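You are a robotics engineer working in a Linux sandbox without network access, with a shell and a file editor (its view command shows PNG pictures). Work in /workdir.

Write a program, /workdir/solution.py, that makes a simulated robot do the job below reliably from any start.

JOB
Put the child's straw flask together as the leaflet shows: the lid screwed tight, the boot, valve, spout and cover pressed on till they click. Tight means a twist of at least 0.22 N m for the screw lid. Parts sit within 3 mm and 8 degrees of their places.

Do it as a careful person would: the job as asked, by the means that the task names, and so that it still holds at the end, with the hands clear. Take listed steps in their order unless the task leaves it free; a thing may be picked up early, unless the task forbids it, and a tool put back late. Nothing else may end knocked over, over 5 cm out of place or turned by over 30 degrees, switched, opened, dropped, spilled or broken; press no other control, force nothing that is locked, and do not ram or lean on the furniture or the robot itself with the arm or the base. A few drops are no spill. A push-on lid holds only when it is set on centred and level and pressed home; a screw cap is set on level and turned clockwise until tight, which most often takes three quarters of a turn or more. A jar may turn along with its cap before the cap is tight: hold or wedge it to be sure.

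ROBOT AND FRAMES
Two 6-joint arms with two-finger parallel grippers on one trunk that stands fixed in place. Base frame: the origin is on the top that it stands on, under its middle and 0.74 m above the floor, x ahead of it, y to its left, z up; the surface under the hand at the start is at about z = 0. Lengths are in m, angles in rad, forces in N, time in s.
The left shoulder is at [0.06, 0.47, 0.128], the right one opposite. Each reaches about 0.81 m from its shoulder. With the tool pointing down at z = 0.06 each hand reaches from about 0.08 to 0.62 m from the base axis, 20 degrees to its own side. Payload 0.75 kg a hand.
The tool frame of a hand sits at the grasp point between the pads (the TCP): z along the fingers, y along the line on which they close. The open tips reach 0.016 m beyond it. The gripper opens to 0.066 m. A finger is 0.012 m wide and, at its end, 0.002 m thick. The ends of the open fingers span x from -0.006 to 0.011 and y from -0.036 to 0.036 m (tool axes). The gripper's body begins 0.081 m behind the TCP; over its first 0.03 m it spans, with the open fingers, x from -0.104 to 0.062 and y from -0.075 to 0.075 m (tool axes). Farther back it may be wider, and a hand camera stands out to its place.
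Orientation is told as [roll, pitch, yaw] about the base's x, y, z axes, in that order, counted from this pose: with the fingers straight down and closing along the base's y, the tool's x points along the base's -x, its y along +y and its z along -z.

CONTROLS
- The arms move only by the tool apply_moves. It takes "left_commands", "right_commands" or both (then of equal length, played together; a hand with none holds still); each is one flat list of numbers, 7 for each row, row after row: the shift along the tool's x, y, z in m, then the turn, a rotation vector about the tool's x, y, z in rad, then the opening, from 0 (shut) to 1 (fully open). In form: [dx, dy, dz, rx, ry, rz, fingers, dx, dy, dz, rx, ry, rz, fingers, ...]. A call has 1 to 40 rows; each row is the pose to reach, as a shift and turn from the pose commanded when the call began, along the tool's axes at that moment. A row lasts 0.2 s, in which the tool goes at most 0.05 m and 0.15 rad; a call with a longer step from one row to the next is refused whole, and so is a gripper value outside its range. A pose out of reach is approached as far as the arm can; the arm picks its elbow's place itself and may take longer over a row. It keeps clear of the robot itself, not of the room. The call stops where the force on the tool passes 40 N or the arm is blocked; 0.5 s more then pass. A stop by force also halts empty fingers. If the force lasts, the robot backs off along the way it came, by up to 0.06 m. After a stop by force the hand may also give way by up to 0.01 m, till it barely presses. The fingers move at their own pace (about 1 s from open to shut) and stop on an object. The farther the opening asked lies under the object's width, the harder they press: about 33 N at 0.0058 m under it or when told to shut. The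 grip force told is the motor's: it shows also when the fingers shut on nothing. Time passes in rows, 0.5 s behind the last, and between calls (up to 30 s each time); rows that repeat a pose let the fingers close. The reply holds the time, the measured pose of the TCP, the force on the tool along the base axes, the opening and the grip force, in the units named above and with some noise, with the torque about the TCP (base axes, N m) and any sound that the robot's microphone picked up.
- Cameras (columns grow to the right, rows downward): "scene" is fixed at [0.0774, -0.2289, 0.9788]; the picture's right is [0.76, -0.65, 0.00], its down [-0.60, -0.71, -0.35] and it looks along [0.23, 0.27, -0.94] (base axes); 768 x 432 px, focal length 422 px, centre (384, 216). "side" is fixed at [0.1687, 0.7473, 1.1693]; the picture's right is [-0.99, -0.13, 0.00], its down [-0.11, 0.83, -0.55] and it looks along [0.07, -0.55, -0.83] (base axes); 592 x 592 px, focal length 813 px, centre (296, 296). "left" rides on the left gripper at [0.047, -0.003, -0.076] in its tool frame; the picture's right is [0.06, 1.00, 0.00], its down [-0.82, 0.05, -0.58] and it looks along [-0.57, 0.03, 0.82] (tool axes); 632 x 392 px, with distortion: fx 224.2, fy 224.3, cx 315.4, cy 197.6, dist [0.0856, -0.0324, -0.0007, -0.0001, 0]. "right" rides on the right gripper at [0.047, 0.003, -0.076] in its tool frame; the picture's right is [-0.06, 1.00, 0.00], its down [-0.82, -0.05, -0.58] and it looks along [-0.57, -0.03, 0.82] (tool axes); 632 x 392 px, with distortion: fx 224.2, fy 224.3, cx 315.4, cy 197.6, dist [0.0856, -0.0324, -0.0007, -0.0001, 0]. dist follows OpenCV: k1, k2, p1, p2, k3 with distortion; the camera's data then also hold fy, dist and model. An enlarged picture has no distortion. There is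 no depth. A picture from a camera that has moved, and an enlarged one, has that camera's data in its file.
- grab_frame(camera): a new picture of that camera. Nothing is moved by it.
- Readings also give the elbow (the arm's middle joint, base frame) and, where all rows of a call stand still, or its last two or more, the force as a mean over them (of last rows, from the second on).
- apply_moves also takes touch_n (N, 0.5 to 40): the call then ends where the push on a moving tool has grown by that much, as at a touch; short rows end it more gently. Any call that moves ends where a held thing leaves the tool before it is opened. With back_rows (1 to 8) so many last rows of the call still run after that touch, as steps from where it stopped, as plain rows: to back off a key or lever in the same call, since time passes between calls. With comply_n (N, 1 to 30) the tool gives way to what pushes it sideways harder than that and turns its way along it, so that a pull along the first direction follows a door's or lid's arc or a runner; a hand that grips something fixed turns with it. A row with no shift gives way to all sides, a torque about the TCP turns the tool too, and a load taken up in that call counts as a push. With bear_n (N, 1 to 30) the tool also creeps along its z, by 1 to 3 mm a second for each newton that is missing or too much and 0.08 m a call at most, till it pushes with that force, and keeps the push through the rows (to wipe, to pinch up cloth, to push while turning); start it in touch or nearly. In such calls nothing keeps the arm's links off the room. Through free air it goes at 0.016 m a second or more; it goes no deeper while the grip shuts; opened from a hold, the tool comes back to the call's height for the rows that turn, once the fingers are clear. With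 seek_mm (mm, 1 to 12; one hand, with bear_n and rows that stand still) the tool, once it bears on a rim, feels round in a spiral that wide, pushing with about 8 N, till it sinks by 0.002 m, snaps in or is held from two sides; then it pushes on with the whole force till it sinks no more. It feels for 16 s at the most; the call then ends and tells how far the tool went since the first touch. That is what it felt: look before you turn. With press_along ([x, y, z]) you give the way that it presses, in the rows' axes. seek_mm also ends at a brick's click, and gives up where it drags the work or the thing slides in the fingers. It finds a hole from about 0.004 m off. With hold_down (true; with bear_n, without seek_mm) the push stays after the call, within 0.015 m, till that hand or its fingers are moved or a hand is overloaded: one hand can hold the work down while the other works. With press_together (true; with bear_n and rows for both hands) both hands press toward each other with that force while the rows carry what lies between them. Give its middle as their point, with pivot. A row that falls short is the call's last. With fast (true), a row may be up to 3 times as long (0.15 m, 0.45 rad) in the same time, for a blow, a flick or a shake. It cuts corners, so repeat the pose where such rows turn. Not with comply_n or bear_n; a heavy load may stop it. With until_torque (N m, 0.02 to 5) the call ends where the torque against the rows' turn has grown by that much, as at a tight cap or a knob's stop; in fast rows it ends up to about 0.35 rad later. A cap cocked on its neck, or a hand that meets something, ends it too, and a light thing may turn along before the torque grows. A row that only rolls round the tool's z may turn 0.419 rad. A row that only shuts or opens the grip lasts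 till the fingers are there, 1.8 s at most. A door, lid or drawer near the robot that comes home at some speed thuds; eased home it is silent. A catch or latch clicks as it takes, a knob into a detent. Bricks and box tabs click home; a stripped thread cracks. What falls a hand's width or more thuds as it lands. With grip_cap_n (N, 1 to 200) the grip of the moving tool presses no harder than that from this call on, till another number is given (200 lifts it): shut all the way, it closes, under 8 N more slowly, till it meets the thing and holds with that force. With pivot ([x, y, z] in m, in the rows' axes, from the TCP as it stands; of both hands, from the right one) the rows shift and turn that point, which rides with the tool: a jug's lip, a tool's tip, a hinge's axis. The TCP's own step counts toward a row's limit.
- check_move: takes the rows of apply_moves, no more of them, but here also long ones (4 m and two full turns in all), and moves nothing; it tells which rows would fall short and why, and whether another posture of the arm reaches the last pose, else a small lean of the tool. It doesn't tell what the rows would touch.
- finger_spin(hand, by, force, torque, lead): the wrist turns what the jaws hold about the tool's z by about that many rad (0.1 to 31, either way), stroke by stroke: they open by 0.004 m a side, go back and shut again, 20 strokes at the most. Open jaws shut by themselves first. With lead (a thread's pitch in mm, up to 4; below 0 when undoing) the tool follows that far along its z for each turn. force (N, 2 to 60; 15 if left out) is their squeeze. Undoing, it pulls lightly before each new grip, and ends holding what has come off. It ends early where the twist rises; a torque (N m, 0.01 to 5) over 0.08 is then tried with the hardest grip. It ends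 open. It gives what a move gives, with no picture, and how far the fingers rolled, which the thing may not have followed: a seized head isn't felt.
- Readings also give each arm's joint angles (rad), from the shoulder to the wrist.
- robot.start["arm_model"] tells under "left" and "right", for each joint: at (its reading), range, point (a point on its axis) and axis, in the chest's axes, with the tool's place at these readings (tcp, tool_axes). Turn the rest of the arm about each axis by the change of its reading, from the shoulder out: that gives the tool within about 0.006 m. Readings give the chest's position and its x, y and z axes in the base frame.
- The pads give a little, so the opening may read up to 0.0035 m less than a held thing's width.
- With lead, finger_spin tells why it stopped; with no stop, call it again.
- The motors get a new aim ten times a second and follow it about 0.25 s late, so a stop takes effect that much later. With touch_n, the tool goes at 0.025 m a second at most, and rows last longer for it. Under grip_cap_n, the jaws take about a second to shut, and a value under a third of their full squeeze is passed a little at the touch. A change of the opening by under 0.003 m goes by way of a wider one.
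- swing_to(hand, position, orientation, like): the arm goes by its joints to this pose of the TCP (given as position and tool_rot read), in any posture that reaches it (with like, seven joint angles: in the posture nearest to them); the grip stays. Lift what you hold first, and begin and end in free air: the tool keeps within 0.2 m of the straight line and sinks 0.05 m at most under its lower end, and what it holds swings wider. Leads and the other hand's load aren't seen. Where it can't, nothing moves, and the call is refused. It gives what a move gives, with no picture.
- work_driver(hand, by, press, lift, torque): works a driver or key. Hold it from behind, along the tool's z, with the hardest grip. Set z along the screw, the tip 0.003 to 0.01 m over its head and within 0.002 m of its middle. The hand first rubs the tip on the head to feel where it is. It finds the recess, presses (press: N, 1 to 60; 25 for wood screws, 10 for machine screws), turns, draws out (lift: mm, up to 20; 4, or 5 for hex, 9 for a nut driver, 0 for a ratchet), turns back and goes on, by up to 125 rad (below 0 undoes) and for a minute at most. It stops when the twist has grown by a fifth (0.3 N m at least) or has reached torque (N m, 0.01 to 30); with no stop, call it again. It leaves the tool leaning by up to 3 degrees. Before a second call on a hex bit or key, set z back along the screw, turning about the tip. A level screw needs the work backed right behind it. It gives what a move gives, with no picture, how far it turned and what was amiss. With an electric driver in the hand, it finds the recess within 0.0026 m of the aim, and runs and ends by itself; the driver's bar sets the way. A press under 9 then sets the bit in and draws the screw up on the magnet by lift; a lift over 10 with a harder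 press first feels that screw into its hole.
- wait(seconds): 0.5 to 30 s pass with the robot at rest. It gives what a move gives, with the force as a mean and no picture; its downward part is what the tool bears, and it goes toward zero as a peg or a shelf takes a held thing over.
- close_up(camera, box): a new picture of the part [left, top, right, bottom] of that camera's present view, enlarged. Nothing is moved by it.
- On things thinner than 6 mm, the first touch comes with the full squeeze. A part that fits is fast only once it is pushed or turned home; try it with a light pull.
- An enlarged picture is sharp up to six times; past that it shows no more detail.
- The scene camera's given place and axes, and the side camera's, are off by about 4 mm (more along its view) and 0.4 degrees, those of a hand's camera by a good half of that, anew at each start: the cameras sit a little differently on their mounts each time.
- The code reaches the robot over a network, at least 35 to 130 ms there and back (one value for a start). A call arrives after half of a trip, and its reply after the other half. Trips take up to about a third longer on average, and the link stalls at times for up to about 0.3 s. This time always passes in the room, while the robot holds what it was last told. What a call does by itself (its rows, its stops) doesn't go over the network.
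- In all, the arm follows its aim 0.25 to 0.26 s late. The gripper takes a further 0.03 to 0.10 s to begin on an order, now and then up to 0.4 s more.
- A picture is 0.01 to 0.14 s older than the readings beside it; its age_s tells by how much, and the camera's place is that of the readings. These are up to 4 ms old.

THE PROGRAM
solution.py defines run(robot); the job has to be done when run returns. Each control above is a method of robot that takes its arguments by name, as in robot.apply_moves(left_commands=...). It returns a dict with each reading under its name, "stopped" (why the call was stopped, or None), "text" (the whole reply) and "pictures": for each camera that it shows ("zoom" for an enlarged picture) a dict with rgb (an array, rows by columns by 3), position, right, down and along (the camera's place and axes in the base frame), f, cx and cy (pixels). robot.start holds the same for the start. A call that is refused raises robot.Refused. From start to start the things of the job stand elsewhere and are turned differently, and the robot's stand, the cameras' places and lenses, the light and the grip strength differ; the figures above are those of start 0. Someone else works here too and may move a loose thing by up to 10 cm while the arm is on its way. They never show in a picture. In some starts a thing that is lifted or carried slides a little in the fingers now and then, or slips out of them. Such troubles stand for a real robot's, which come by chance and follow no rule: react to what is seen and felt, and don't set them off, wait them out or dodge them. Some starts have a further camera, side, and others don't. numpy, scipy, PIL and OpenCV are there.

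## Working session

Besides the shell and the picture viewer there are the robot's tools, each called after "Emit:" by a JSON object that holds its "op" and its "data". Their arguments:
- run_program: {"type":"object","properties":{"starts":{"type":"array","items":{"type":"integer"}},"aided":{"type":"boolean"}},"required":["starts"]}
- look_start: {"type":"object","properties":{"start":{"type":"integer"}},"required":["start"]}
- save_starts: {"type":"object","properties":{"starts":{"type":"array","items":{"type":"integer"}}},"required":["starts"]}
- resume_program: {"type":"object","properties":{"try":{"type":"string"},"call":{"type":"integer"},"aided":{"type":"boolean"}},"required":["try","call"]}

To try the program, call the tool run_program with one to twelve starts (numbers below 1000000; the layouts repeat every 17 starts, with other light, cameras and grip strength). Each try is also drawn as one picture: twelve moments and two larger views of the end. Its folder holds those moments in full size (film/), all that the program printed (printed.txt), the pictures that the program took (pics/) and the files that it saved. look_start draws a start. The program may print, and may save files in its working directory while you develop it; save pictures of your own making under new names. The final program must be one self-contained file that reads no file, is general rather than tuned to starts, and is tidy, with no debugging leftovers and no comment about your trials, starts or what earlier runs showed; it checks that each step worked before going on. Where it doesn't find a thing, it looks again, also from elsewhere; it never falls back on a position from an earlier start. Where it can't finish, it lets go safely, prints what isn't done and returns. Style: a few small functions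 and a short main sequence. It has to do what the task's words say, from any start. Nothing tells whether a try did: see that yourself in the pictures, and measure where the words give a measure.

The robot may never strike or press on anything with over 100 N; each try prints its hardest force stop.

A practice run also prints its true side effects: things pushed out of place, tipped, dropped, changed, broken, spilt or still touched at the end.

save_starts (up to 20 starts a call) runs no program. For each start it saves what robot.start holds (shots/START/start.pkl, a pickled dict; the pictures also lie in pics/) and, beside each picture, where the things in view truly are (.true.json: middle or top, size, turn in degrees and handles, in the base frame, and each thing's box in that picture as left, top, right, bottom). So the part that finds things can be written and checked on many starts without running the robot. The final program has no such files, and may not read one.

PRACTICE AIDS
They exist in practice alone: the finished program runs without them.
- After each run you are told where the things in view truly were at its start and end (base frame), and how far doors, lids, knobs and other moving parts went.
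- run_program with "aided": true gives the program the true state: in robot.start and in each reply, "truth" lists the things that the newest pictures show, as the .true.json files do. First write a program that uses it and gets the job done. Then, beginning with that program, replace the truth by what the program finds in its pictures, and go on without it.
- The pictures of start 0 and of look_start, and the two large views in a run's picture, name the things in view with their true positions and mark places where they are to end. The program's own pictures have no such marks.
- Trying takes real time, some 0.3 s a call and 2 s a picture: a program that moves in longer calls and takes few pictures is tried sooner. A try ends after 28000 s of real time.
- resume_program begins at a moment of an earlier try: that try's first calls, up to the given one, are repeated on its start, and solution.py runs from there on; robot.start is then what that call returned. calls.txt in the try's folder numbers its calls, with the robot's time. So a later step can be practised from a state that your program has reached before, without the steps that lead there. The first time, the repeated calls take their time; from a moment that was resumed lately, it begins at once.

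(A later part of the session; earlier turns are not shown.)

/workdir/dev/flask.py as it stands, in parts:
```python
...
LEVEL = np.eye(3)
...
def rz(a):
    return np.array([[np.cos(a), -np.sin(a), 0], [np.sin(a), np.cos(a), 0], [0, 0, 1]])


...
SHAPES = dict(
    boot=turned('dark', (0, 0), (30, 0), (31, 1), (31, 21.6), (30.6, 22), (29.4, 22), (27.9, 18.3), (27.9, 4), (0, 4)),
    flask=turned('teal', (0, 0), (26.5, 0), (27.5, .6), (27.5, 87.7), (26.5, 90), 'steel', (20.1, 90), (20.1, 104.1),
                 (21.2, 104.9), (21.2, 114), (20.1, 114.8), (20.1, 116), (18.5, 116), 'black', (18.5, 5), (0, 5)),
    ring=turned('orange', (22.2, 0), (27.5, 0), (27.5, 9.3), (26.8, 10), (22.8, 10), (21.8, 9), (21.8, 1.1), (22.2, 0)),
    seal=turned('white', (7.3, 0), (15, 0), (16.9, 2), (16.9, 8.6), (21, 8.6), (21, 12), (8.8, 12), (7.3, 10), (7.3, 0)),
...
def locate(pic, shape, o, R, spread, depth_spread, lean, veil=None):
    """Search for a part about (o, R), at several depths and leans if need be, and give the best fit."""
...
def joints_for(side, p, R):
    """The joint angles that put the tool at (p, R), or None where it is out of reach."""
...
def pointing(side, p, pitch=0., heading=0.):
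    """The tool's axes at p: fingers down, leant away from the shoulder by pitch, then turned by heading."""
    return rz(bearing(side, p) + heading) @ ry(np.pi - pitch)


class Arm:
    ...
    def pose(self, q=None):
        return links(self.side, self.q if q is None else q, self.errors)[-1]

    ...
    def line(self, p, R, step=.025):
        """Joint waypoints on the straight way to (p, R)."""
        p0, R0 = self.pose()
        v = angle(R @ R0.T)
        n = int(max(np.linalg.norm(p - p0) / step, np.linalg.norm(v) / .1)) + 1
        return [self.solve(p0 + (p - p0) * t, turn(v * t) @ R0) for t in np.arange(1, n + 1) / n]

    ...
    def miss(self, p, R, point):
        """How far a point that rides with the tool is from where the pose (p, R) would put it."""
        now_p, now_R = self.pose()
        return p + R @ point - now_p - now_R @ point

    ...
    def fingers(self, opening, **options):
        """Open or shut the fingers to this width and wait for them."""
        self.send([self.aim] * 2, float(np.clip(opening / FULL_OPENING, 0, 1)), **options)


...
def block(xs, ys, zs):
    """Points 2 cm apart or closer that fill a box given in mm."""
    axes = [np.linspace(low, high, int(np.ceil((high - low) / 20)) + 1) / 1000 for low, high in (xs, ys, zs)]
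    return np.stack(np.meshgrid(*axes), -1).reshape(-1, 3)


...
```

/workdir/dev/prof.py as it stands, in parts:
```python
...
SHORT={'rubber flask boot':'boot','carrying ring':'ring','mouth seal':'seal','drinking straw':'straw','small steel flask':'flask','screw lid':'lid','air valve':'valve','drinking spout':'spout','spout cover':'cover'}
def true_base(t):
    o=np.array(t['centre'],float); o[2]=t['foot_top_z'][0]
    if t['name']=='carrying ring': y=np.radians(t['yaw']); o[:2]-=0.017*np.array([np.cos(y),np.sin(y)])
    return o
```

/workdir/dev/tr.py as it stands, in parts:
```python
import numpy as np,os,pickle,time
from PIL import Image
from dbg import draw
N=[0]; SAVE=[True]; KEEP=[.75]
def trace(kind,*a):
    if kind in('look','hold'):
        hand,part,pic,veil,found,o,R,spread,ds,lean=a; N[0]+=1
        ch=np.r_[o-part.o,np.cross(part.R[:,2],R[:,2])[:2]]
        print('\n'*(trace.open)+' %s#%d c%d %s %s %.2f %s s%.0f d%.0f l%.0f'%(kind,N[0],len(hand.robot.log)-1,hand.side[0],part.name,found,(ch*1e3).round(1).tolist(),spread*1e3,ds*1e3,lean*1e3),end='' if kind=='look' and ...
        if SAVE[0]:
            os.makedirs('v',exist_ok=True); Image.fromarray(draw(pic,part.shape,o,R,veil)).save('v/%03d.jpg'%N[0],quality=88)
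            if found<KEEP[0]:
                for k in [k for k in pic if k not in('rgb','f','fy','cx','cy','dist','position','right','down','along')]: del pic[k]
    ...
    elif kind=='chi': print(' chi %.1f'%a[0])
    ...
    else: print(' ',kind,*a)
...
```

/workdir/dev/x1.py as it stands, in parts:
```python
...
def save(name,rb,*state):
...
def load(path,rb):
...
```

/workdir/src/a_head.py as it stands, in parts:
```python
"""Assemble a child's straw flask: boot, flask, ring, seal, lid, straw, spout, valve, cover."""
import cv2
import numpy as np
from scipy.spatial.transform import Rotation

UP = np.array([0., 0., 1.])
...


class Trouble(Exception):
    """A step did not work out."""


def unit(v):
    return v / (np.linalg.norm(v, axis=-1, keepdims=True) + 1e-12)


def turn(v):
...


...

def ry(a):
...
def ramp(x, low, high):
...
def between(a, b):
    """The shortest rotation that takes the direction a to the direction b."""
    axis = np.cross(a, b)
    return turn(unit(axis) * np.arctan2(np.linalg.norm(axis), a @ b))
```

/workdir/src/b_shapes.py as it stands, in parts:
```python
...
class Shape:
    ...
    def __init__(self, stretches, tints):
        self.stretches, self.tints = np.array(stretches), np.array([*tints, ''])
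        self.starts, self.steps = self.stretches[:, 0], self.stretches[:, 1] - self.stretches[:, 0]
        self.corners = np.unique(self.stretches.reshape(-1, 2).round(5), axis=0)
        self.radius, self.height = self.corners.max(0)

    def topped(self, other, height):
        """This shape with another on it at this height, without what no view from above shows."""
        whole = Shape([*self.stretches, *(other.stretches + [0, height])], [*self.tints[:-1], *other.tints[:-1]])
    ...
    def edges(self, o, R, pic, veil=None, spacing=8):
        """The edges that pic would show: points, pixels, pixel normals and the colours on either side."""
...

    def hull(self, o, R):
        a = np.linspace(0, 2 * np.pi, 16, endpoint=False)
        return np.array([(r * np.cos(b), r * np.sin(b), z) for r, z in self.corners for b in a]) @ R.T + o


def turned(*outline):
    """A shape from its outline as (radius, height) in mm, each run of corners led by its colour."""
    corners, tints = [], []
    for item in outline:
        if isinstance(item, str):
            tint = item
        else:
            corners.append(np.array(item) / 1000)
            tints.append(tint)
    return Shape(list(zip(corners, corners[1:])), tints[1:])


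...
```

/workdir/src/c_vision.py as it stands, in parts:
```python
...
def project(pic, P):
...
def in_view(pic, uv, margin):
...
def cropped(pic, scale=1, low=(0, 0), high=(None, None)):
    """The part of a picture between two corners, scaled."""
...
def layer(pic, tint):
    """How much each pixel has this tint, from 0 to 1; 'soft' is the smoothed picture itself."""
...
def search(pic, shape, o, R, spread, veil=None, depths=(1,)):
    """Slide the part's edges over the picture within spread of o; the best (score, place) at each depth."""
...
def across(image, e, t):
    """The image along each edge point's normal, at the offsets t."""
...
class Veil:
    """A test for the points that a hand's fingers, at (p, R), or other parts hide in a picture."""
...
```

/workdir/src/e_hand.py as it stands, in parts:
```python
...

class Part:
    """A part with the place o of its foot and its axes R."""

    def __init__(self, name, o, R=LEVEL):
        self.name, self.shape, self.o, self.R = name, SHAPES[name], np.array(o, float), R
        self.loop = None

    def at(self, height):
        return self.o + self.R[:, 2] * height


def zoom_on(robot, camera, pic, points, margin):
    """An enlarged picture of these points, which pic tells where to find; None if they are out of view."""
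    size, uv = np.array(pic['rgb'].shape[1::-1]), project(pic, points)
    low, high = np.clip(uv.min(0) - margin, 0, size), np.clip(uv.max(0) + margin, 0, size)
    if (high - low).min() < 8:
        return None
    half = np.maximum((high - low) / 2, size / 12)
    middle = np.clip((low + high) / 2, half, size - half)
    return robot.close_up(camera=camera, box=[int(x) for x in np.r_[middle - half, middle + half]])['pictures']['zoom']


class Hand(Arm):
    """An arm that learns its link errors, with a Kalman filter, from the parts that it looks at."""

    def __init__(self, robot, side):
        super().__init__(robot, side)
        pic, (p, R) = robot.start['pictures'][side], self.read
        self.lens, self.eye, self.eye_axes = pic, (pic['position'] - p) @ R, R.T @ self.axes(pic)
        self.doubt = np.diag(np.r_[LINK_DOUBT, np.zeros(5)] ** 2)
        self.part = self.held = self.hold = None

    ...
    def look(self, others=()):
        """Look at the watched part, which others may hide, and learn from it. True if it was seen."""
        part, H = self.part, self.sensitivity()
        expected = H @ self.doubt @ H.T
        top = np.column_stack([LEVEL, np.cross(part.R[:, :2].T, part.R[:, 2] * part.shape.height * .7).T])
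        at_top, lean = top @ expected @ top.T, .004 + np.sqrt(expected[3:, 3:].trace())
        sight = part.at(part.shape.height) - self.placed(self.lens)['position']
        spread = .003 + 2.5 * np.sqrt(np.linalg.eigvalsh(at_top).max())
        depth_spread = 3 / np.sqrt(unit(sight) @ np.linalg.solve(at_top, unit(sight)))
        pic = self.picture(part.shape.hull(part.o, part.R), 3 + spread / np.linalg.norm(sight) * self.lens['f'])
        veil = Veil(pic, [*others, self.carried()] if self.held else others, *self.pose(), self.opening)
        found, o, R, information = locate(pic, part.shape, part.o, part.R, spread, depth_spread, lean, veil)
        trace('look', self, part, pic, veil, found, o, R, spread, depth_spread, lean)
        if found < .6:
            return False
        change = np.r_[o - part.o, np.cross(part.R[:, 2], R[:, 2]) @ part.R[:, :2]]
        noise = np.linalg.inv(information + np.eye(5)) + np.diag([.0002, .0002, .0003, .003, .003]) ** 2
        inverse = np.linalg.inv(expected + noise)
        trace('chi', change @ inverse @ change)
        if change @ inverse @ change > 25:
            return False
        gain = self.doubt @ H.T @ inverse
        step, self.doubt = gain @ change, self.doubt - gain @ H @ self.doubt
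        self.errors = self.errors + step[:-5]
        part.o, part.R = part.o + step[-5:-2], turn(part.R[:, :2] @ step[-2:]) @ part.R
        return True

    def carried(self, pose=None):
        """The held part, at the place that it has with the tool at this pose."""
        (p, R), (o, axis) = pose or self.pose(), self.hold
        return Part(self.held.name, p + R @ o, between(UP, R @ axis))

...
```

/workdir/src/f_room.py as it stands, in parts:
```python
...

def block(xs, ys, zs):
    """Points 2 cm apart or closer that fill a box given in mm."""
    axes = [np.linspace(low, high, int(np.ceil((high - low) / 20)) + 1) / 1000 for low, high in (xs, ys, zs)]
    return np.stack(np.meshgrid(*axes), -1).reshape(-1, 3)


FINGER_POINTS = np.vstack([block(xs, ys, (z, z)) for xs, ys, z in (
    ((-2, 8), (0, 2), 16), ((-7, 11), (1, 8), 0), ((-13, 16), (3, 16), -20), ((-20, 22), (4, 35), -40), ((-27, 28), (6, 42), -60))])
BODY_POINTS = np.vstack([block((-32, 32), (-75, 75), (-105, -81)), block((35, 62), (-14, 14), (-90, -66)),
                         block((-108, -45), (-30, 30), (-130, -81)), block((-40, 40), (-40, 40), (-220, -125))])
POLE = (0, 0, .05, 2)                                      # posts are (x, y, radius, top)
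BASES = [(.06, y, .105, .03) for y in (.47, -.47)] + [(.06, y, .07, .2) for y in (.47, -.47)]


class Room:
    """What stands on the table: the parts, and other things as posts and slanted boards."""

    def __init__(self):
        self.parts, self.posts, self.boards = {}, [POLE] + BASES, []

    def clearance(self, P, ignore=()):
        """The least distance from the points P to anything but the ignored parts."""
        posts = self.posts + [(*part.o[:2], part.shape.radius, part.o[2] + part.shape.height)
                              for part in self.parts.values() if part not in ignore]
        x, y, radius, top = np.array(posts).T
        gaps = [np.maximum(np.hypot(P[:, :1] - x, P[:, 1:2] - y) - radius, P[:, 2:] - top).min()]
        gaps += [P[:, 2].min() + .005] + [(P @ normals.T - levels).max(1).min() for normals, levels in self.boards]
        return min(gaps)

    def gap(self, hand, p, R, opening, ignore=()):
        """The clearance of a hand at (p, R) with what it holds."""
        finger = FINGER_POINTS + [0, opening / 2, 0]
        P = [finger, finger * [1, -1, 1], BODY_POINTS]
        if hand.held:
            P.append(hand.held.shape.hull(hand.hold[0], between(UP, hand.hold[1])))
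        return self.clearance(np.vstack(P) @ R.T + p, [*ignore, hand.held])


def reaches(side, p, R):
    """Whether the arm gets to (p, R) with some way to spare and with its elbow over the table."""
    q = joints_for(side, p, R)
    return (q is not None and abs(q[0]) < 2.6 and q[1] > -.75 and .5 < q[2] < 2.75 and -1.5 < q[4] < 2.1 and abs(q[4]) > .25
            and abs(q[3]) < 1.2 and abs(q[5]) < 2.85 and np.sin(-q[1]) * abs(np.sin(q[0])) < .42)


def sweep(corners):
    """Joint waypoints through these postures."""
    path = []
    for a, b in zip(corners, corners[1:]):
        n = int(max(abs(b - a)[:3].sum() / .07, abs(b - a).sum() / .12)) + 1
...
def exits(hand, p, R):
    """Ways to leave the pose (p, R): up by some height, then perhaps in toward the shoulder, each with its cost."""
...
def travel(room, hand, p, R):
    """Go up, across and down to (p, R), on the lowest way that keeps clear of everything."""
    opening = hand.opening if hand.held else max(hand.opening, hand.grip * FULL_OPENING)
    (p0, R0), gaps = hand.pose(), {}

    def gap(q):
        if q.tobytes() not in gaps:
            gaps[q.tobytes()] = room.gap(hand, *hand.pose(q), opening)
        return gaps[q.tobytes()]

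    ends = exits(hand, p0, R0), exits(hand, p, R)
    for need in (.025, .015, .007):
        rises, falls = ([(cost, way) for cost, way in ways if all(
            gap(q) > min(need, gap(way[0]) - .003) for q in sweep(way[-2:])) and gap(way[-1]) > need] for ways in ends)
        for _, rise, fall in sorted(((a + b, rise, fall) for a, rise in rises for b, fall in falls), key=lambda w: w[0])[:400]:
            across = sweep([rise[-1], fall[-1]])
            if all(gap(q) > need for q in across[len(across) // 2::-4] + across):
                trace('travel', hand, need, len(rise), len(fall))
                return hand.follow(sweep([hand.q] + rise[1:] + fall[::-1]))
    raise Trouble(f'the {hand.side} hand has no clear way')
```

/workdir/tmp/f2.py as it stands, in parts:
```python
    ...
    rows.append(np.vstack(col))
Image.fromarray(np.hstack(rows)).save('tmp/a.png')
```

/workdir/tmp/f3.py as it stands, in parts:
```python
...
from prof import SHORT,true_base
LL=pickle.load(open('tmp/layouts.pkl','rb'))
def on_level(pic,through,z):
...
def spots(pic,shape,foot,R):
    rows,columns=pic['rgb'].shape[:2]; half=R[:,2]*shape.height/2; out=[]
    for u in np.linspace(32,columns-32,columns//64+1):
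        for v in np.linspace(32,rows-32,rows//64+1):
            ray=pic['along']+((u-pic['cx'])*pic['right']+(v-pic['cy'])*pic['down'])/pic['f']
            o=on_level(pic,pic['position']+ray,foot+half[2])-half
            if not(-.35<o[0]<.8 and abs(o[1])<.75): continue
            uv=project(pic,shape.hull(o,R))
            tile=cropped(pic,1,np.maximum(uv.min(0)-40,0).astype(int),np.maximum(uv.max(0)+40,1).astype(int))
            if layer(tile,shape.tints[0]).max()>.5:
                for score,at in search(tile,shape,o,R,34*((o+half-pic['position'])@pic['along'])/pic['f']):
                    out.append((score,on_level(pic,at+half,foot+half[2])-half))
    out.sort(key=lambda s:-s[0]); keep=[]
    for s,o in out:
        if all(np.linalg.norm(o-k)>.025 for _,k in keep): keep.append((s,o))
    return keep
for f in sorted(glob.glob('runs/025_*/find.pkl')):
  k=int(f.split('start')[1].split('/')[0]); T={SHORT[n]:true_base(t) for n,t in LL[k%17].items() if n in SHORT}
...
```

```bash
cd /workdir && python3 - <<'E'
s=open('tmp/f3.py').read()
a=s.index("for f in sorted")
s=s[:a].replace("""                for score,at in search(tile,shape,o,R,34*((o+half-pic['position'])@pic['along'])/pic['f']):
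                    out.append((score,on_level(pic,at+half,foot+half[2])-half))""","""                found=[]
                for pixels in (34,8):
                    found=search(tile,shape,o,R,pixels*((o+half-pic['position'])@pic['along'])/pic['f'])
                    for score,at in found: o=on_level(pic,at+half,foot+half[2])-half
                out+=[(score,o) for score,_ in found]""")+'''
def pixels(pic,P):
    uv=project(pic,P); u,v=uv[in_view(pic,uv,0)].astype(int).T
    return layer(pic,'soft')[v,u]
def paper(pic,shape,o):
    t=pixels(pic,block((50,350),(-350,350),(0,0))); t=t[t.max(1)>.6*np.percentile(t.max(1),90)]
    a=np.arange(48)*np.pi/24; c=pixels(pic,np.vstack([o*[1,1,0]+(shape.radius+d)*np.column_stack([np.cos(a),np.sin(a),0*a]) for d in(.008,.016,.024)]))
    cool=lambda c:(c[:,2]+3)/(c[:,0]+3)
    c=c[(c.max(1)>.6*np.median(t.max(1)))&(c.min(1)>.55*c.max(1))]
    return np.median(cool(c))-np.median(cool(t)) if len(c) else 1
for f in sorted(glob.glob('runs/025_*/find.pkl')):
  k=int(f.split('start')[1].split('/')[0]); T={SHORT[n]:true_base(t) for n,t in LL[k%17].items() if n in SHORT}
  lf=LL[k%17]['straw flask leaflet']['centre']
  keep,out=pickle.load(open(f,'rb'))
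  for cam in sys.argv[1:]:
    if cam not in keep: continue
    real=[];fake=[];miss=[]
    for n in SHAPES:
        sp=spots(keep[cam],SHAPES[n],.005*(n=='straw'),LEVEL); tol=.03 if cam[0]=='s' else .09; got=0
        for s,o in sp[:3]:
            if np.linalg.norm((o-T[n])[:2])<tol: real.append(paper(keep[cam],SHAPES[n],o)); got=1
            elif o[0]>lf[0]-.09 and abs(o[1]-lf[1])<.2: fake.append(paper(keep[cam],SHAPES[n],o))
        if not got: miss.append(n)
    print(k,cam,'real',(np.sort(real)[-4:]*100).round().astype(int),'leaflet',(np.sort(fake)[:6]*100).round().astype(int),'missed',miss)
'''
open('tmp/f4.py','w').write(s)
E
python3 tmp/f4.py scene side left right
```

```text
0 scene real [  0   1   2 100] leaflet [7 8 8 9 9] missed []
0 side real [-1  0  1  5] leaflet [ 8  9  9  9 10] missed ['seal']
0 left real [  0   1   4 100] leaflet [ 9 10 10 10] missed ['boot', 'flask']
0 right real [-1 -1  0  0] leaflet [-4  7  8] missed ['boot', 'ring']
11 scene real [-4  0  0  1] leaflet [-5  5  6  7  8] missed ['flask']
11 side real [-3 -1  0  0] leaflet [7 8 9] missed ['seal']
11 left real [-5  0  0  3] leaflet [4 5 7 9 9] missed ['flask', 'straw']
11 right real [-5 -3 -2  0] leaflet [-5  6  6  6  6  6] missed ['flask', 'seal', 'spout']
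13 scene real [-3 -1  2  4] leaflet [ 9  9 10 10 11 11] missed []
13 side real [-3 -1  1  5] leaflet [12 13 14] missed []
13 left real [-2 -1 -1  1] leaflet [-2] missed ['flask', 'straw', 'valve']
13 right real [-3  0  2  5] leaflet [7 8 8 8 8 9] missed ['valve', 'cover']
15 scene real [-3 -3  1  2] leaflet [ 9 10 10 11] missed ['ring']
15 side real [-3 -2  0  0] leaflet [4 7 7 7 7 7] missed []
15 left real [-4 -2  1  1] leaflet [-3  5  7] missed ['boot', 'seal', 'straw', 'cover']
15 right real [ -4  -1   1 100] leaflet [-7  7] missed ['boot', 'seal', 'valve']
16 scene real [1 1 2 2] leaflet [7 9 9 9 9 9] missed []
16 side real [0 0 1 4] leaflet [ 9 10 10 10 10] missed []
16 left real [0 1] leaflet [0 7 9 9 9 9] missed ['boot', 'flask', 'ring', 'lid', 'straw', 'spout', 'cover']
16 right real [-14   0   0   1] leaflet [5] missed ['flask', 'ring', 'seal', 'lid', 'valve', 'cover']
2 scene real [0 0 3 3] leaflet [11 12 12 12 12 12] missed []
2 side real [0 0 2 3] leaflet [12 13 13] missed []
2 left real [-1  0  3  5] leaflet [10] missed ['boot', 'seal', 'lid', 'straw', 'valve', 'cover']
2 right real [-8 -4 -1  0] leaflet [-1  6] missed ['flask', 'ring', 'seal', 'valve']
4 scene real [-2 -2  0  0] leaflet [8 8 8 9 9 9] missed []
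4 side real [-4 -2 -2  0] leaflet [ 9 10 10 10 10 10] missed ['spout']
4 left real [-2 -1  0  2] leaflet [-4 11 12] missed ['boot', 'seal', 'straw']
4 right real [-2 -1 -1 -1] leaflet [6 7 7 7 7] missed ['boot', 'ring']
5 scene real [-1 -1  0  3] leaflet [7 7 7 7] missed []
5 side real [-2 -2  0  0] leaflet [7 7 7 7 8] missed ['ring', 'straw']
5 left real [-1 -1  0  0] leaflet [7 8] missed ['boot', 'ring', 'straw', 'cover']
5 right real [-29  -2  -1   1] leaflet [-3 -2 -2  5  5  5] missed ['flask', 'ring', 'seal', 'lid', 'spout', 'cover']
6 scene real [-2  0  1  4] leaflet [14 14 15] missed []
6 side real [ -2   0   2 100] leaflet [11 13 14 14 14 14] missed ['flask']
6 left real [-4 -2  0  2] leaflet [13 13] missed ['ring', 'seal', 'straw', 'valve']
6 right real [-6 -6 -3 -2] leaflet [5 8 9] missed ['flask', 'ring', 'seal']
9 scene real [-3 -2  0  3] leaflet [7 7 7 8 8 8] missed []
9 side real [-1 -1  0  2] leaflet [9 9 9 9 9 9] missed []
9 left real [-2 -1 -1  0] leaflet [4 6 7] missed ['seal', 'lid', 'straw', 'cover']
9 right real [-3 -2 -2 -2] leaflet [1 1 5 6 6 7] missed ['seal', 'cover']
```

```bash
cd /workdir && cat > tmp/f5.py <<'E'
import sys,pickle,glob,time; sys.path.insert(0,'dev')
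from flask import *
from prof import SHORT,true_base
from PIL import Image
LL=pickle.load(open('tmp/layouts.pkl','rb')); ims=[]
for k in (11,13,5):
    L={SHORT[n]:t for n,t in LL[k].items() if n in SHORT}; keep,out=pickle.load(open(f'runs/025_start{k}/find.pkl','rb')); col=[]
    for name,zz,span,cx in(('ring',.005,.05,.017),('lid',.038,.033,0)):
        t=L[name]; z,o=[(z,o) for n,o,r,z in out if n==name and np.linalg.norm(o-true_base(t))<.03][0]
        f,o,R,_=locate(z,SHAPES[name],o,LEVEL,.025,.02,.005); g=np.linspace(-span,span,400); X,Y=np.meshgrid(g+cx,g)
        P=np.dstack([X,Y,0*X+zz])@rz(np.radians(t['yaw'])).T+o; uv=(project(z,P)-.5).astype(np.float32)
        im=cv2.remap(z['rgb'],uv[...,0],uv[...,1],cv2.INTER_CUBIC)
        for m in range(-60,70,10):
            u=int((m/1e3-cx+span)/(2*span)*399); v=int((m/1e3+span)/(2*span)*399)
            cv2.line(im,(u,190),(u,210),(0,0,255),1); cv2.line(im,(0,v),(400,v),(0,0,255),1) if name=='ring' else 0; cv2.putText(im,str(m),(u,185),0,.35,(0,0,255))
        col.append(im)
    ims.append(np.vstack(col))
Image.fromarray(np.hstack(ims)).save('tmp/a.png')
E
rm -f tmp/a.png; python3 tmp/f5.py
```

```text
Traceback (most recent call last):
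  File "/workdir/tmp/f5.py", line 9, in <module>
    t=L[name]; z,o=[(z,o) for n,o,r,z in out if n==name and np.linalg.norm(o-true_base(t))<.03][0]
                   ~~~~~~~~~~~~~~~~~~~~~~~~~~~~~~~~~~~~~~~~~~~~~~~~~~~~~~~~~~~~~~~~~~~~~~~~~~~~^^^
IndexError: list index out of range
```

View /workdir/tmp/a.png

```text
The path /workdir/tmp/a.png does not exist. Please provide a valid path.
```

```bash
cd /workdir && sed -i 's/for k in (11,13,5)/for k in (11,13,4)/; s/np.linalg.norm(o-true_base(t))<.03/np.linalg.norm(o-true_base(t))<.045/' tmp/f5.py && python3 tmp/f5.py
```

```text
(no output)
```

View /workdir/tmp/a.png

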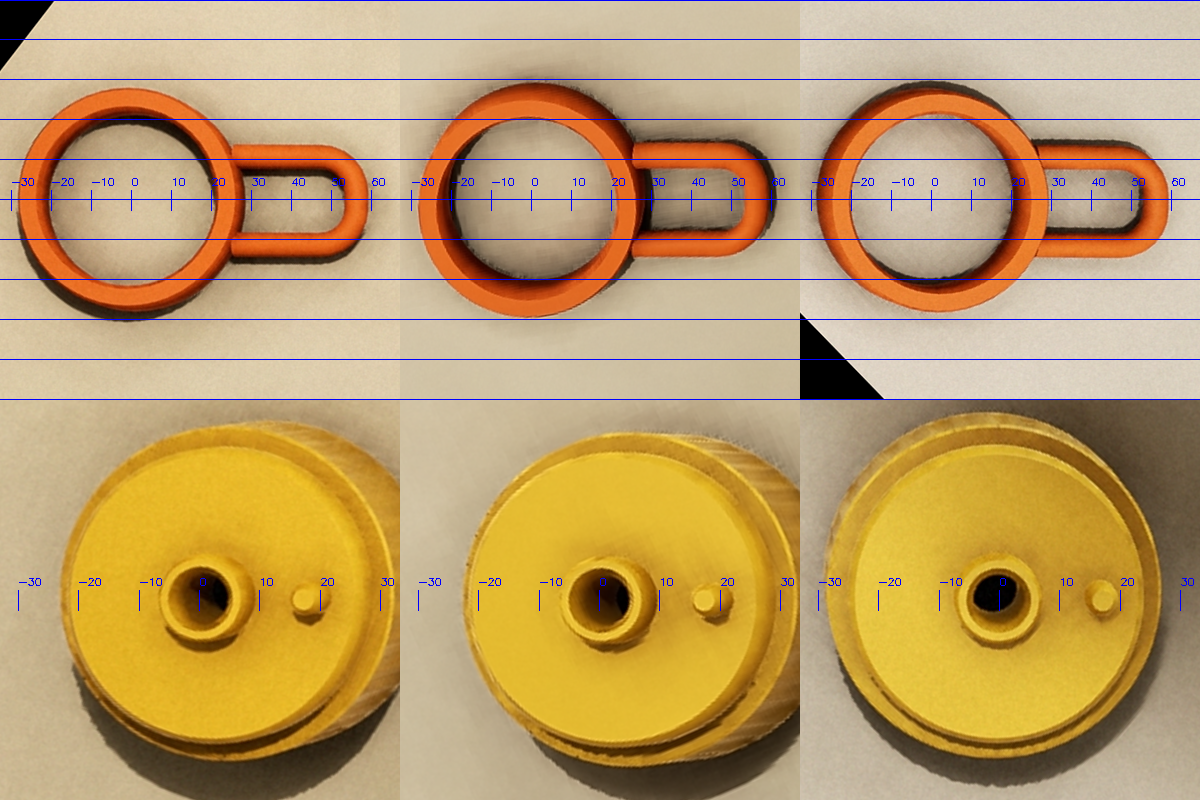

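```bash
cd /workdir
python3 - <<'E'
s=open('src/a_head.py').read()
s=s.replace("""    axis = np.cross(a, b)
    return turn(unit(axis)""","""    axis = np.cross(a, b) + [1e-8, 0, 0]
    return turn(unit(axis)""").replace("(np.linalg.norm(v, axis=-1, keepdims=True) + 1e-12)","(np.linalg.norm(v, axis=-1, keepdims=True) + 1e-15)")
s+='''

def apart(a, b):
    """The distance between two points, seen from above."""
    return np.hypot(a[0] - b[0], a[1] - b[1])


def circle(radius, n):
    a = np.linspace(0, 2 * np.pi, n, endpoint=False)
    return radius * np.column_stack([np.cos(a), np.sin(a), 0 * a])


def block(xs, ys, zs):
    """Points 2 cm apart or closer that fill a box given in mm."""
    axes = [np.linspace(low, high, int(np.ceil((high - low) / 20)) + 1) / 1000 for low, high in (xs, ys, zs)]
    return np.stack(np.meshgrid(*axes), -1).reshape(-1, 3)
'''
s=s.replace("from scipy.spatial.transform","from scipy.spatial import ConvexHull\nfrom scipy.spatial.transform")
open('src/a_head.py','w').write(s)

s=open('src/b_shapes.py').read()
s=s.replace("""        self.radius, self.height = self.corners.max(0)
""","""        self.radius, self.height = self.corners.max(0)
        outer = self.corners[ConvexHull(self.corners).vertices]
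        self.hull = np.vstack([circle(r, 16) + z * UP for r, z in outer if r > 0])
""")
a=s.index("\n    def hull"); b=s.index("\n\ndef turned")
s=s[:a]+s[b:]
s=s.rstrip()+'''
PEG = turned('yellow', (0, 0), (3, 0), (3, 5.5), (2, 6.5), (0, 6.5))
HOLDER = turned('wood', (0, 0), (42, 0), (42, 36), (0, 36))
LOOP = np.array([(x, y, 5) for x in (32, 38, 44, 50) for y in (-11, 11)] + [(56.5, y, 5) for y in (-5, 0, 5)]) / 1000
PEG_OFFSET, STRAW_FOOT = .017, .005

# For each part: the width and height at which it is gripped; and, over the table, the height of its
# foot when it can first touch the rest of the flask, when it is let go, and when it is home.
Facts = namedtuple('Facts', 'width grip entry release seat clicks')
FACTS = dict(boot=Facts(.062, .011, 0, 0, 0, False),
             flask=Facts(.055, .065, .022, .004, .004, True),
             ring=Facts(.055, .008, .120, .095, .094, False),
             seal=Facts(.042, .011, .120, .116, .1115, False),
             lid=Facts(.056, .014, .124, .112, .112, False),
             straw=Facts(.014, .120, .144, .031, .0227, False),
             valve=Facts(.012, .009, .145, .138, .138, True),
             spout=Facts(.021, .011, .153, .138, .138, True),
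             cover=Facts(.056, .027, .150, .131, .131, True))
TIGHT_LID = .106


class Part:
    """A thing with the place o of its foot and its axes R; the ring's loop, at its height, lies along R's x."""

    def __init__(self, name, o, R=LEVEL, shape=None, loop=None):
        self.name, self.shape, self.o, self.R = name, shape or SHAPES[name], np.array(o, float), R
        self.loop = 0. if name == 'ring' else loop
        self.doubt = .006

    def at(self, height):
        return self.o + self.R[:, 2] * height

    def placed(self, o, R):
        return Part(self.name, o, R, self.shape, self.loop)

    def moved(self, p, R):
        return self.placed(p + R @ self.o, R @ self.R)

    def points(self):
        own = self.shape.hull if self.loop is None else np.vstack([self.shape.hull, LOOP + self.loop * UP])
        return own @ self.R.T + self.o

    def posts(self):
        """Upright cylinders (x, y, radius, top) that cover it."""
        top, length = self.points()[:, 2].max(), self.shape.height
        heights = np.linspace(0, length, int(apart(self.o, self.at(length)) / .012) + 1)
        posts = [(*self.at(height)[:2], self.shape.radius, top) for height in heights]
        return posts if self.loop is None else posts + [(x, y, .007, z + .005) for x, y, z in self.points()[-len(LOOP):]]

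    def upright(self):
        return self.R[2, 2] > .85


def stacked(heights, o, R):
    """The flask as far as it is put together: the boot and these parts at these heights."""
    shape = SHAPES['boot']
    for name, height in heights.items():
        shape = shape if name in ('boot', 'valve') else shape.topped(SHAPES[name], height)
    return Part('stack', o, R, shape, heights.get('ring'))
'''
open('src/b_shapes.py','w').write(s)
s=open('src/a_head.py').read().replace("import cv2","from collections import namedtuple\n\nimport cv2"); open('src/a_head.py','w').write(s)

s=open('src/c_vision.py').read()
s+='''

def sample(pic, tint, P):
    """The tint at those of the points that are in view."""
    uv = project(pic, P)
    u, v = uv[in_view(pic, uv, 0)].astype(int).T
    return layer(pic, tint)[v, u]


def aim_loop(pic, part):
    """Turn the part about its axis so that its loop lies where the picture shows it."""
    def share(R):
        rod, beside = (sample(pic, 'orange', (LOOP * [1, k, 1] + part.loop * UP) @ R.T + part.o).sum() for k in (1, 1.7))
        return (rod - .5 * beside) / len(LOOP)

    best = max((part.R @ rz(a) for a in np.arange(0, 2 * np.pi, .06)), key=share)
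    if share(best) > .45:
        part.R = best


def peg_scores(pic, stack, places, veil):
    """How much of the outline of the lid's peg the picture shows at each of these places."""
    scores = []
    for place in places:
        e = PEG.edges(stack.o + stack.R @ place, stack.R, pic, veil, 4)
        if len(e['P']) < 8:
            scores.append(np.nan)
            continue
        im = across(layer(pic, 'soft'), e, np.arange(-2., 3))
        step = np.linalg.norm(im[:, 2:] - im[:, :-2], axis=2).max(1) / (im.mean((1, 2)) + 10)
        scores.append(np.mean(ramp(step, .02, .08)))
    return scores
'''
open('src/c_vision.py','w').write(s)

s=open('src/e_hand.py').read()
a=s.index("class Part:"); b=s.index("def zoom_on")
s=s[:a]+s[b:]
s=s.replace("class Hand(Arm):",'''class Camera:
    """A fixed camera."""

    def __init__(self, robot, name):
        self.robot, self.name, self.lens = robot, name, robot.start['pictures'][name]

    def picture(self, points=None, margin=0):
        pic = None if points is None else zoom_on(self.robot, self.name, self.lens, points, margin)
        return pic or self.robot.grab_frame(camera=self.name)['pictures'][self.name]


class Hand(Arm):''')
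s=s.replace("self.part = self.held = self.hold = None","self.part = self.held = self.view = None")
s=s.replace("part.shape.hull(part.o, part.R)","part.points()")
s=s.replace("""        veil = Veil(pic, [*others, self.carried()] if self.held else others, *self.pose(), self.opening)
""","""        veil = Veil(pic, [*others, self.carried()] if self.held else others, *self.pose(), self.opening)
""")
s=s.replace("""        part.o, part.R = part.o + step[-5:-2], turn(part.R[:, :2] @ step[-2:]) @ part.R
        return True
""","""        part.o, part.R = part.o + step[-5:-2], turn(part.R[:, :2] @ step[-2:]) @ part.R
        part.doubt = max(.004, np.sqrt(self.doubt[-5:-3, -5:-3].trace()))
        self.view = self.placed(pic)
        if part.loop is not None:
            aim_loop(self.view, part)
        return True
""")
a=s.index("    def carried")
s=s[:a]+'''    def carried(self):
        """The held part where it is now; self.held has it in the tool's frame."""
        return self.held.moved(*self.pose())

    def take_hold(self, part):
        p, R = self.pose()
        self.held = part.moved(-p @ R, R.T)

    def measure(self, part, spread, lean, others=()):
        """The part where a new picture shows it, near the pose that it has; None if it is not seen there."""
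        pic = self.picture(part.points(), 3 + spread * 6 * self.lens['f'])
        veil = Veil(pic, others, *self.pose(), self.opening)
        found, o, R, _ = locate(pic, part.shape, part.o, part.R, spread, spread, lean, veil)
        trace('hold', self, part, pic, veil, found, o, R, spread, spread, lean)
        return part.placed(o, R) if found > .6 else None

    def check_hold(self):
        """Measure how the held part sits in the fingers. True if it was seen there."""
        seen = self.measure(self.carried(), .012, .04)
        if seen:
            self.take_hold(seen)
        return bool(seen)

    def tool_for(self, o, axis, R):
        """The tool pose, turned as little as can be from R, that puts the held part's foot at o along axis."""
        R = between(R @ self.held.R[:, 2], axis) @ R
        return o - R @ self.held.o, R
'''
open('src/e_hand.py','w').write(s)

s=open('src/f_room.py').read()
a=s.index("def block"); b=s.index("FINGER_POINTS =")
s=s[:a]+s[b:]
a=s.index("class Room"); b=s.index("def reaches")
s=s[:a]+'''class Room:
    """What stands on the table. Beyond the ground on which parts were seen there may be anything."""

    def __init__(self):
        self.parts, self.ground = {}, [np.array([(x, y, 0) for x in (-.2, .22) for y in (-.6, .6)])]
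        self.fence = None

    def add(self, part):
        self.parts[part.name] = part
        self.ground.append(circle(part.shape.radius + .028, 12) + part.o)
        self.fence = ConvexHull(np.vstack(self.ground)[:, :2]).equations

    def near(self, part, distance):
        return [other for other in self.parts.values() if other is not part and apart(other.o, part.o) < distance]

    def posts(self, *ignore):
        return np.array([POLE, *BASES, *(post for name, part in self.parts.items() if name not in ignore for post in part.posts())])

    def clearance(self, P, posts):
        """The least distance from the points P to the posts, the table and the unknown ground."""
        x, y, radius, top = posts.T
        gaps = [np.maximum(np.hypot(P[:, :1] - x, P[:, 1:2] - y) - radius, P[:, 2:] - top).min(), P[:, 2].min() + TABLE_GRACE]
        if self.fence is not None:
            inside = -(P[:, :2] @ self.fence[:, :2].T + self.fence[:, 2]).max(1)
            gaps.append(np.maximum(inside + .4 * P[:, 2], P[:, 2] - TALLEST).min())
        return min(gaps)


def hand_points(opening, held=None):
    """Points on a hand and on what it holds, in the tool's frame."""
    finger = FINGER_POINTS + [0, opening / 2, 0]
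    return np.vstack([finger, finger * [1, -1, 1], BODY_POINTS, *([held.points()] if held else [])])


'''+s[b:]
s=s.replace("""+ [(.06, y, .07, .2) for y in (.47, -.47)]
""","""+ [(.06, y, .07, .2) for y in (.47, -.47)]
TALLEST, TABLE_GRACE = .27, .02
""")
s=s.replace("""    (p0, R0), gaps = hand.pose(), {}

    def gap(q):
        if q.tobytes() not in gaps:
            gaps[q.tobytes()] = room.gap(hand, *hand.pose(q), opening)
""","""    points, posts, gaps = hand_points(opening, hand.held), room.posts(), {}

    def gap(q):
        if q.tobytes() not in gaps:
            at, axes = hand.pose(q)
            P = points @ axes.T + at
            gaps[q.tobytes()] = min(room.clearance(P, posts), P[:, 2].min() + .005)
""").replace("exits(hand, p0, R0)","exits(hand, *hand.pose())")
open('src/f_room.py','w').write(s)
E
cat > src/g_find.py <<'E'


# ---------------------------------------------------------------- finding things

def on_level(pic, through, z):
    """Where the camera's ray through a point comes down to the height z."""
    eye = pic['position']
    return eye + (through - eye) * (z - eye[2]) / min(through[2] - eye[2], -1e-6)


def resting(part, fallen):
    """The ways in which a part can rest on the table: as it belongs, or else fallen over."""
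    if not fallen:
        return [part.placed(UP * STRAW_FOOT * (part.name == 'straw'), LEVEL)]
    if part.name in ('stack', 'ring'):
        return []
    radius, height = part.shape.radius, part.shape.height
    lying = [part.placed(UP * radius, rz(a) @ ry(np.pi / 2)) for a in np.arange(0, 2 * np.pi, .26)]
    return lying * int(height > radius)


def shifted(pic, rest, through):
    """The resting part, moved over the table until the picture shows its middle in line with a point."""
    middle = rest.at(rest.shape.height / 2)
    return rest.moved(on_level(pic, through, middle[2]) - middle, LEVEL)


def spots(pic, rests):
    """The likeliest poses of a part in a wide picture, the best first."""
    (rows, columns), shape, matches = pic['rgb'].shape[:2], rests[0].shape, []
    for u in np.linspace(32, columns - 32, columns // 64 + 1):
        for v in np.linspace(32, rows - 32, rows // 64 + 1):
            ray = pic['along'] + ((u - pic['cx']) * pic['right'] + (v - pic['cy']) * pic['down']) / pic['f']
            parts = [shifted(pic, rest, pic['position'] + ray) for rest in rests]
            if not (-.35 < parts[0].o[0] < .8 and abs(parts[0].o[1]) < .75):
                continue
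            uv = project(pic, np.vstack([part.points() for part in parts]))
            tile = cropped(pic, 1, np.maximum(uv.min(0) - 40, 0).astype(int), np.maximum(uv.max(0) + 40, 1).astype(int))
            for part in parts if layer(tile, shape.tints[0]).max() > .5 else ():
                for pixels in (34, 8):
                    found = search(tile, shape, part.o, part.R, pixels * ((part.o - pic['position']) @ pic['along']) / pic['f'])
                    for _, o in found:
                        part = shifted(pic, part, o + part.R[:, 2] * shape.height / 2)
                matches += [(score, part) for score, _ in found if score > .3]
    kept = []
    for _, part in sorted(matches, key=lambda match: -match[0]):
        if all(apart(part.o, other.o) > .025 or part.R[:, 2] @ other.R[:, 2] < .5 for other in kept):
            kept.append(part)
    return kept


def on_paper(pic, part):
    """From 0 to 1: how much the ground about a part looks like the leaflet and not like the table."""
    def coolness(P):
        rgb = sample(pic, 'soft', P)
        rgb = rgb[(rgb.max(1) > 100) & (rgb.min(1) > .55 * rgb.max(1))]
        return np.median(rgb[:, 2] / rgb[:, 0]) if len(rgb) else np.nan

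    around = np.vstack([circle(part.shape.radius + gap, 48) for gap in (.008, .016, .024)]) + part.o * [1, 1, 0]
    return ramp(np.nan_to_num(coolness(around) - coolness(block((50, 350), (-350, 350), (0, 0)))), .035, .08)


def recognise(camera, pic, rests):
    """The part as enlarged pictures of its likeliest spots show it, or None."""
    best = .72, None
    for part in spots(pic, rests)[:4] if rests else ():
        distance = np.linalg.norm(part.o - pic['position'])
        zoom = camera.picture(part.points(), .025 / distance * pic['f'])
        in_holder = part.name == 'straw' and part.upright()
        veil = Veil(zoom, [Part('holder', part.o * [1, 1, 0], shape=HOLDER)] if in_holder else ())
        lean = .03 if in_holder or isinstance(camera, Hand) else .005
        found, o, R, _ = locate(zoom, part.shape, part.o, part.R, .02, .06 * distance, lean if part.upright() else .1, veil)
        seen = part.placed(o, R)
        score = found - .2 * on_paper(pic, part) - .2 * ramp(abs(o[2] - part.o[2]) / distance, .05, .15)
        trace('spot', camera, part, zoom, veil, found, o, R, score)
        if score > best[0]:
            axes = part.R if part.upright() else between(part.R[:, 2], unit(R[:, 2] * [1, 1, 0])) @ part.R
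            best = score, shifted(zoom, part.placed(part.o, axes), seen.at(seen.shape.height / 2))
            if seen.loop is not None:
                aim_loop(zoom, seen)
                best[1].R = between(seen.R[:, 2], UP) @ seen.R
        if score > .85:
            break
    return best[1]
E
cat > src/h_plan.py <<'E'


# ---------------------------------------------------------------- planning

PAD = np.array([.003, 0, .0105])                           # the point of the tool that goes on a part's axis
Grasp = namedtuple('Grasp', 'hand R')


def opening_for(part):
    return min(FULL_OPENING, FACTS[part.name].width + .02)


def grip_point(part, R):
    """Where the tool, with the axes R, must be to grip the part."""
    p = part.at(FACTS[part.name].grip) - R @ PAD
    return p + UP * max(0, .002 - (FINGER_POINTS @ R.T + p)[:, 2].min())


def viewpoints(part, R):
    """Two places over a part from which the empty hand, with the axes R, sees it well."""
    over = np.r_[grip_point(part, R)[:2], part.points()[:, 2].max() + .016]
    return [over + UP * up + unit(R[:, 0] * [1, 1, 0]) * back for back, up in ((.06, .07), (.02, .02))]


def side_views(foot, R):
    """Two places for a held part's foot, about this one, from which the camera sees past it to what is below."""
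    back = unit(R[:, 0] * [1, 1, 0]) * (-.018 - .06 * R[2, 0])
    return [foot + back + unit(R[:, 1] * [1, 1, 0]) * y for y in (.075, -.06)]


def merit(room, hand, places, R, points, posts):
    """How well the hand can be at all these places with the axes R; None if it cannot."""
    if not all(reaches(hand.side, p, R) for p in places):
        return None
    gap = min(room.clearance(points @ R.T + p, posts) for p in places)
    q = joints_for(hand.side, places[0], R)
    return min(gap, .018) - .03 * np.arccos(-R[2, 2]) - .0015 * abs(q[5]) - .006 * abs(q[3]) if gap > .003 else None


def ranked(options):
    return [option for _, option in sorted(((m, o) for m, o in options if m is not None), key=lambda pair: -pair[0])]


def grasps(room, hands, part):
    """The ways to grip a part, the best first."""
    points, posts, axis = hand_points(opening_for(part)), room.posts(part.name), part.R[:, 2]
    if part.upright():
        tools = [between(UP, axis) @ rz(a) @ ry(np.pi - pitch) for a in np.arange(0, 6.2, .2) for pitch in (-.3, 0, .15, .3, .45, .6)]
    else:
        tools = [rz(np.arctan2(axis[1], axis[0]) + a) @ ry(np.pi - pitch) for a in (0, np.pi) for pitch in np.arange(-.9, 1, .1)]
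    return ranked((merit(room, hand, [grip_point(part, R), *viewpoints(part, R)], R, points, posts), Grasp(hand, R))
                  for hand in hands for R in tools)


def puts(room, hand, held, foot, top=None):
    """The tool's axes with which a held part can be stood at foot, the best first; top: of the stack, if it goes on that."""
    points, posts = hand_points(opening_for(held), held), room.posts(held.name, 'stack' if top else '')
    options = []
    for a in np.arange(0, 6.2, .2):
        R = rz(a) @ between(held.R[:, 2], UP)
        over = np.r_[foot[:2], (top or .02) + .015]
        feet = [foot, over, *(side_views(over, R) if top else ())]
        if top and held.loop is not None and R @ held.R[:, 0] @ unit((SHOULDER['left'] - foot) * [1, 1, 0]) > .2:
            continue
        options.append((merit(room, hand, [at - R @ held.o for at in feet], R, points, posts), R))
    return ranked(options)


def first_route(room, options, part, feet, top=None):
    """The best of these grasps with which the part can be stood at one of these feet, and that foot."""
    hopeless = set()
    for hand, R in options:
        held = part.moved(-grip_point(part, R) @ R, R.T)
        kind = hand.side, *held.R[:, 2 if part.loop is None else 0].round(1)
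        for foot in feet if kind not in hopeless else ():
            if puts(room, hand, held, foot, top):
                return Grasp(hand, R), foot
        hopeless.add(kind)
    return None


def steadying(site):
    """The left tool's axes and its places, from far to near, on its way to hold the flask from the side."""
    R = pointing('left', site, 1.5)
    way = unit(R[:, 2] * [1, 1, 0])
    return R, [site * [1, 1, 0] + UP * z - way * back for back, z in ((.13, .13), (.07, .09), (.04, .07), (.008, .07))]


def hinders(site, part):
    """Whether a loose part would be in the way of the work at this site."""
    if part.name in ('valve', 'spout', 'cover', 'holder'):
        R, places = steadying(site)
        P = np.vstack([hand_points(FULL_OPENING) @ R.T + p for p in places])
        if any(np.maximum(np.hypot(P[:, 0] - x, P[:, 1] - y) - radius, P[:, 2] - top).min() < .012 for x, y, radius, top in part.posts()):
            return True
    room_needed = dict(flask=.058, holder=.085).get(part.name, .085)
    return part.name not in ('boot', 'stack', 'straw') and any(apart(site, post) < room_needed + post[2] for post in part.posts())


def workable(room, site):
    """Whether both arms can work on a flask that stands here."""
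    R, places = steadying(site)
    fixed = room.posts(*(name for name in room.parts if name != 'holder'))
    return (all(reaches('left', p, R) and room.clearance(hand_points(FULL_OPENING) @ R.T + p, fixed) > .012 for p in places)
            and all(reaches('right', p, pointing('right', p)) for z in (.12, .3) for p in circle(.03, 4) + site + UP * z)
            and room.clearance(np.vstack([circle(.11, 16) + UP * .21, circle(.06, 12)]) + site, fixed) > .015
            and not ('holder' in room.parts and hinders(site, room.parts['holder'])))


def choose_site(room, base):
    """Where to build: the workable place for the base that calls for the least moving about."""
    def effort(site):
        crowd = sum(hinders(site, part) for part in room.parts.values() if part is not base)
        return crowd + .8 * (site is not here) + 2 * apart(site, (.24, -.15))

    here = base.o * [1, 1, 0]
    for site in sorted([here, *block((140, 440), (-300, 0), (0, 0))], key=effort):
        if workable(room, site):
            return site
    raise Trouble('there is no room to work')


def free_spots(room, part, site):
    """Places out of the way for a part that the right arm reaches, the nearest and roomiest first."""
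    posts, options = room.posts(part.name), []
    for foot in block((0, 440), (-440, 60), (0, 0))[::2]:
        gap = room.clearance(circle(part.shape.radius, 8) + foot + UP * .025, posts)
        if gap > .03 and .2 < apart(foot, SHOULDER['right']) < .5 and not hinders(site, part.placed(foot, LEVEL)):
            options.append((gap + .1 * min(apart(foot, post) - post[2] for post in posts) - .05 * apart(foot, part.o), foot))
    return [foot for foot in ranked(options) if apart(foot, site) > .13][:12]
E
```

```text
(no output)
```

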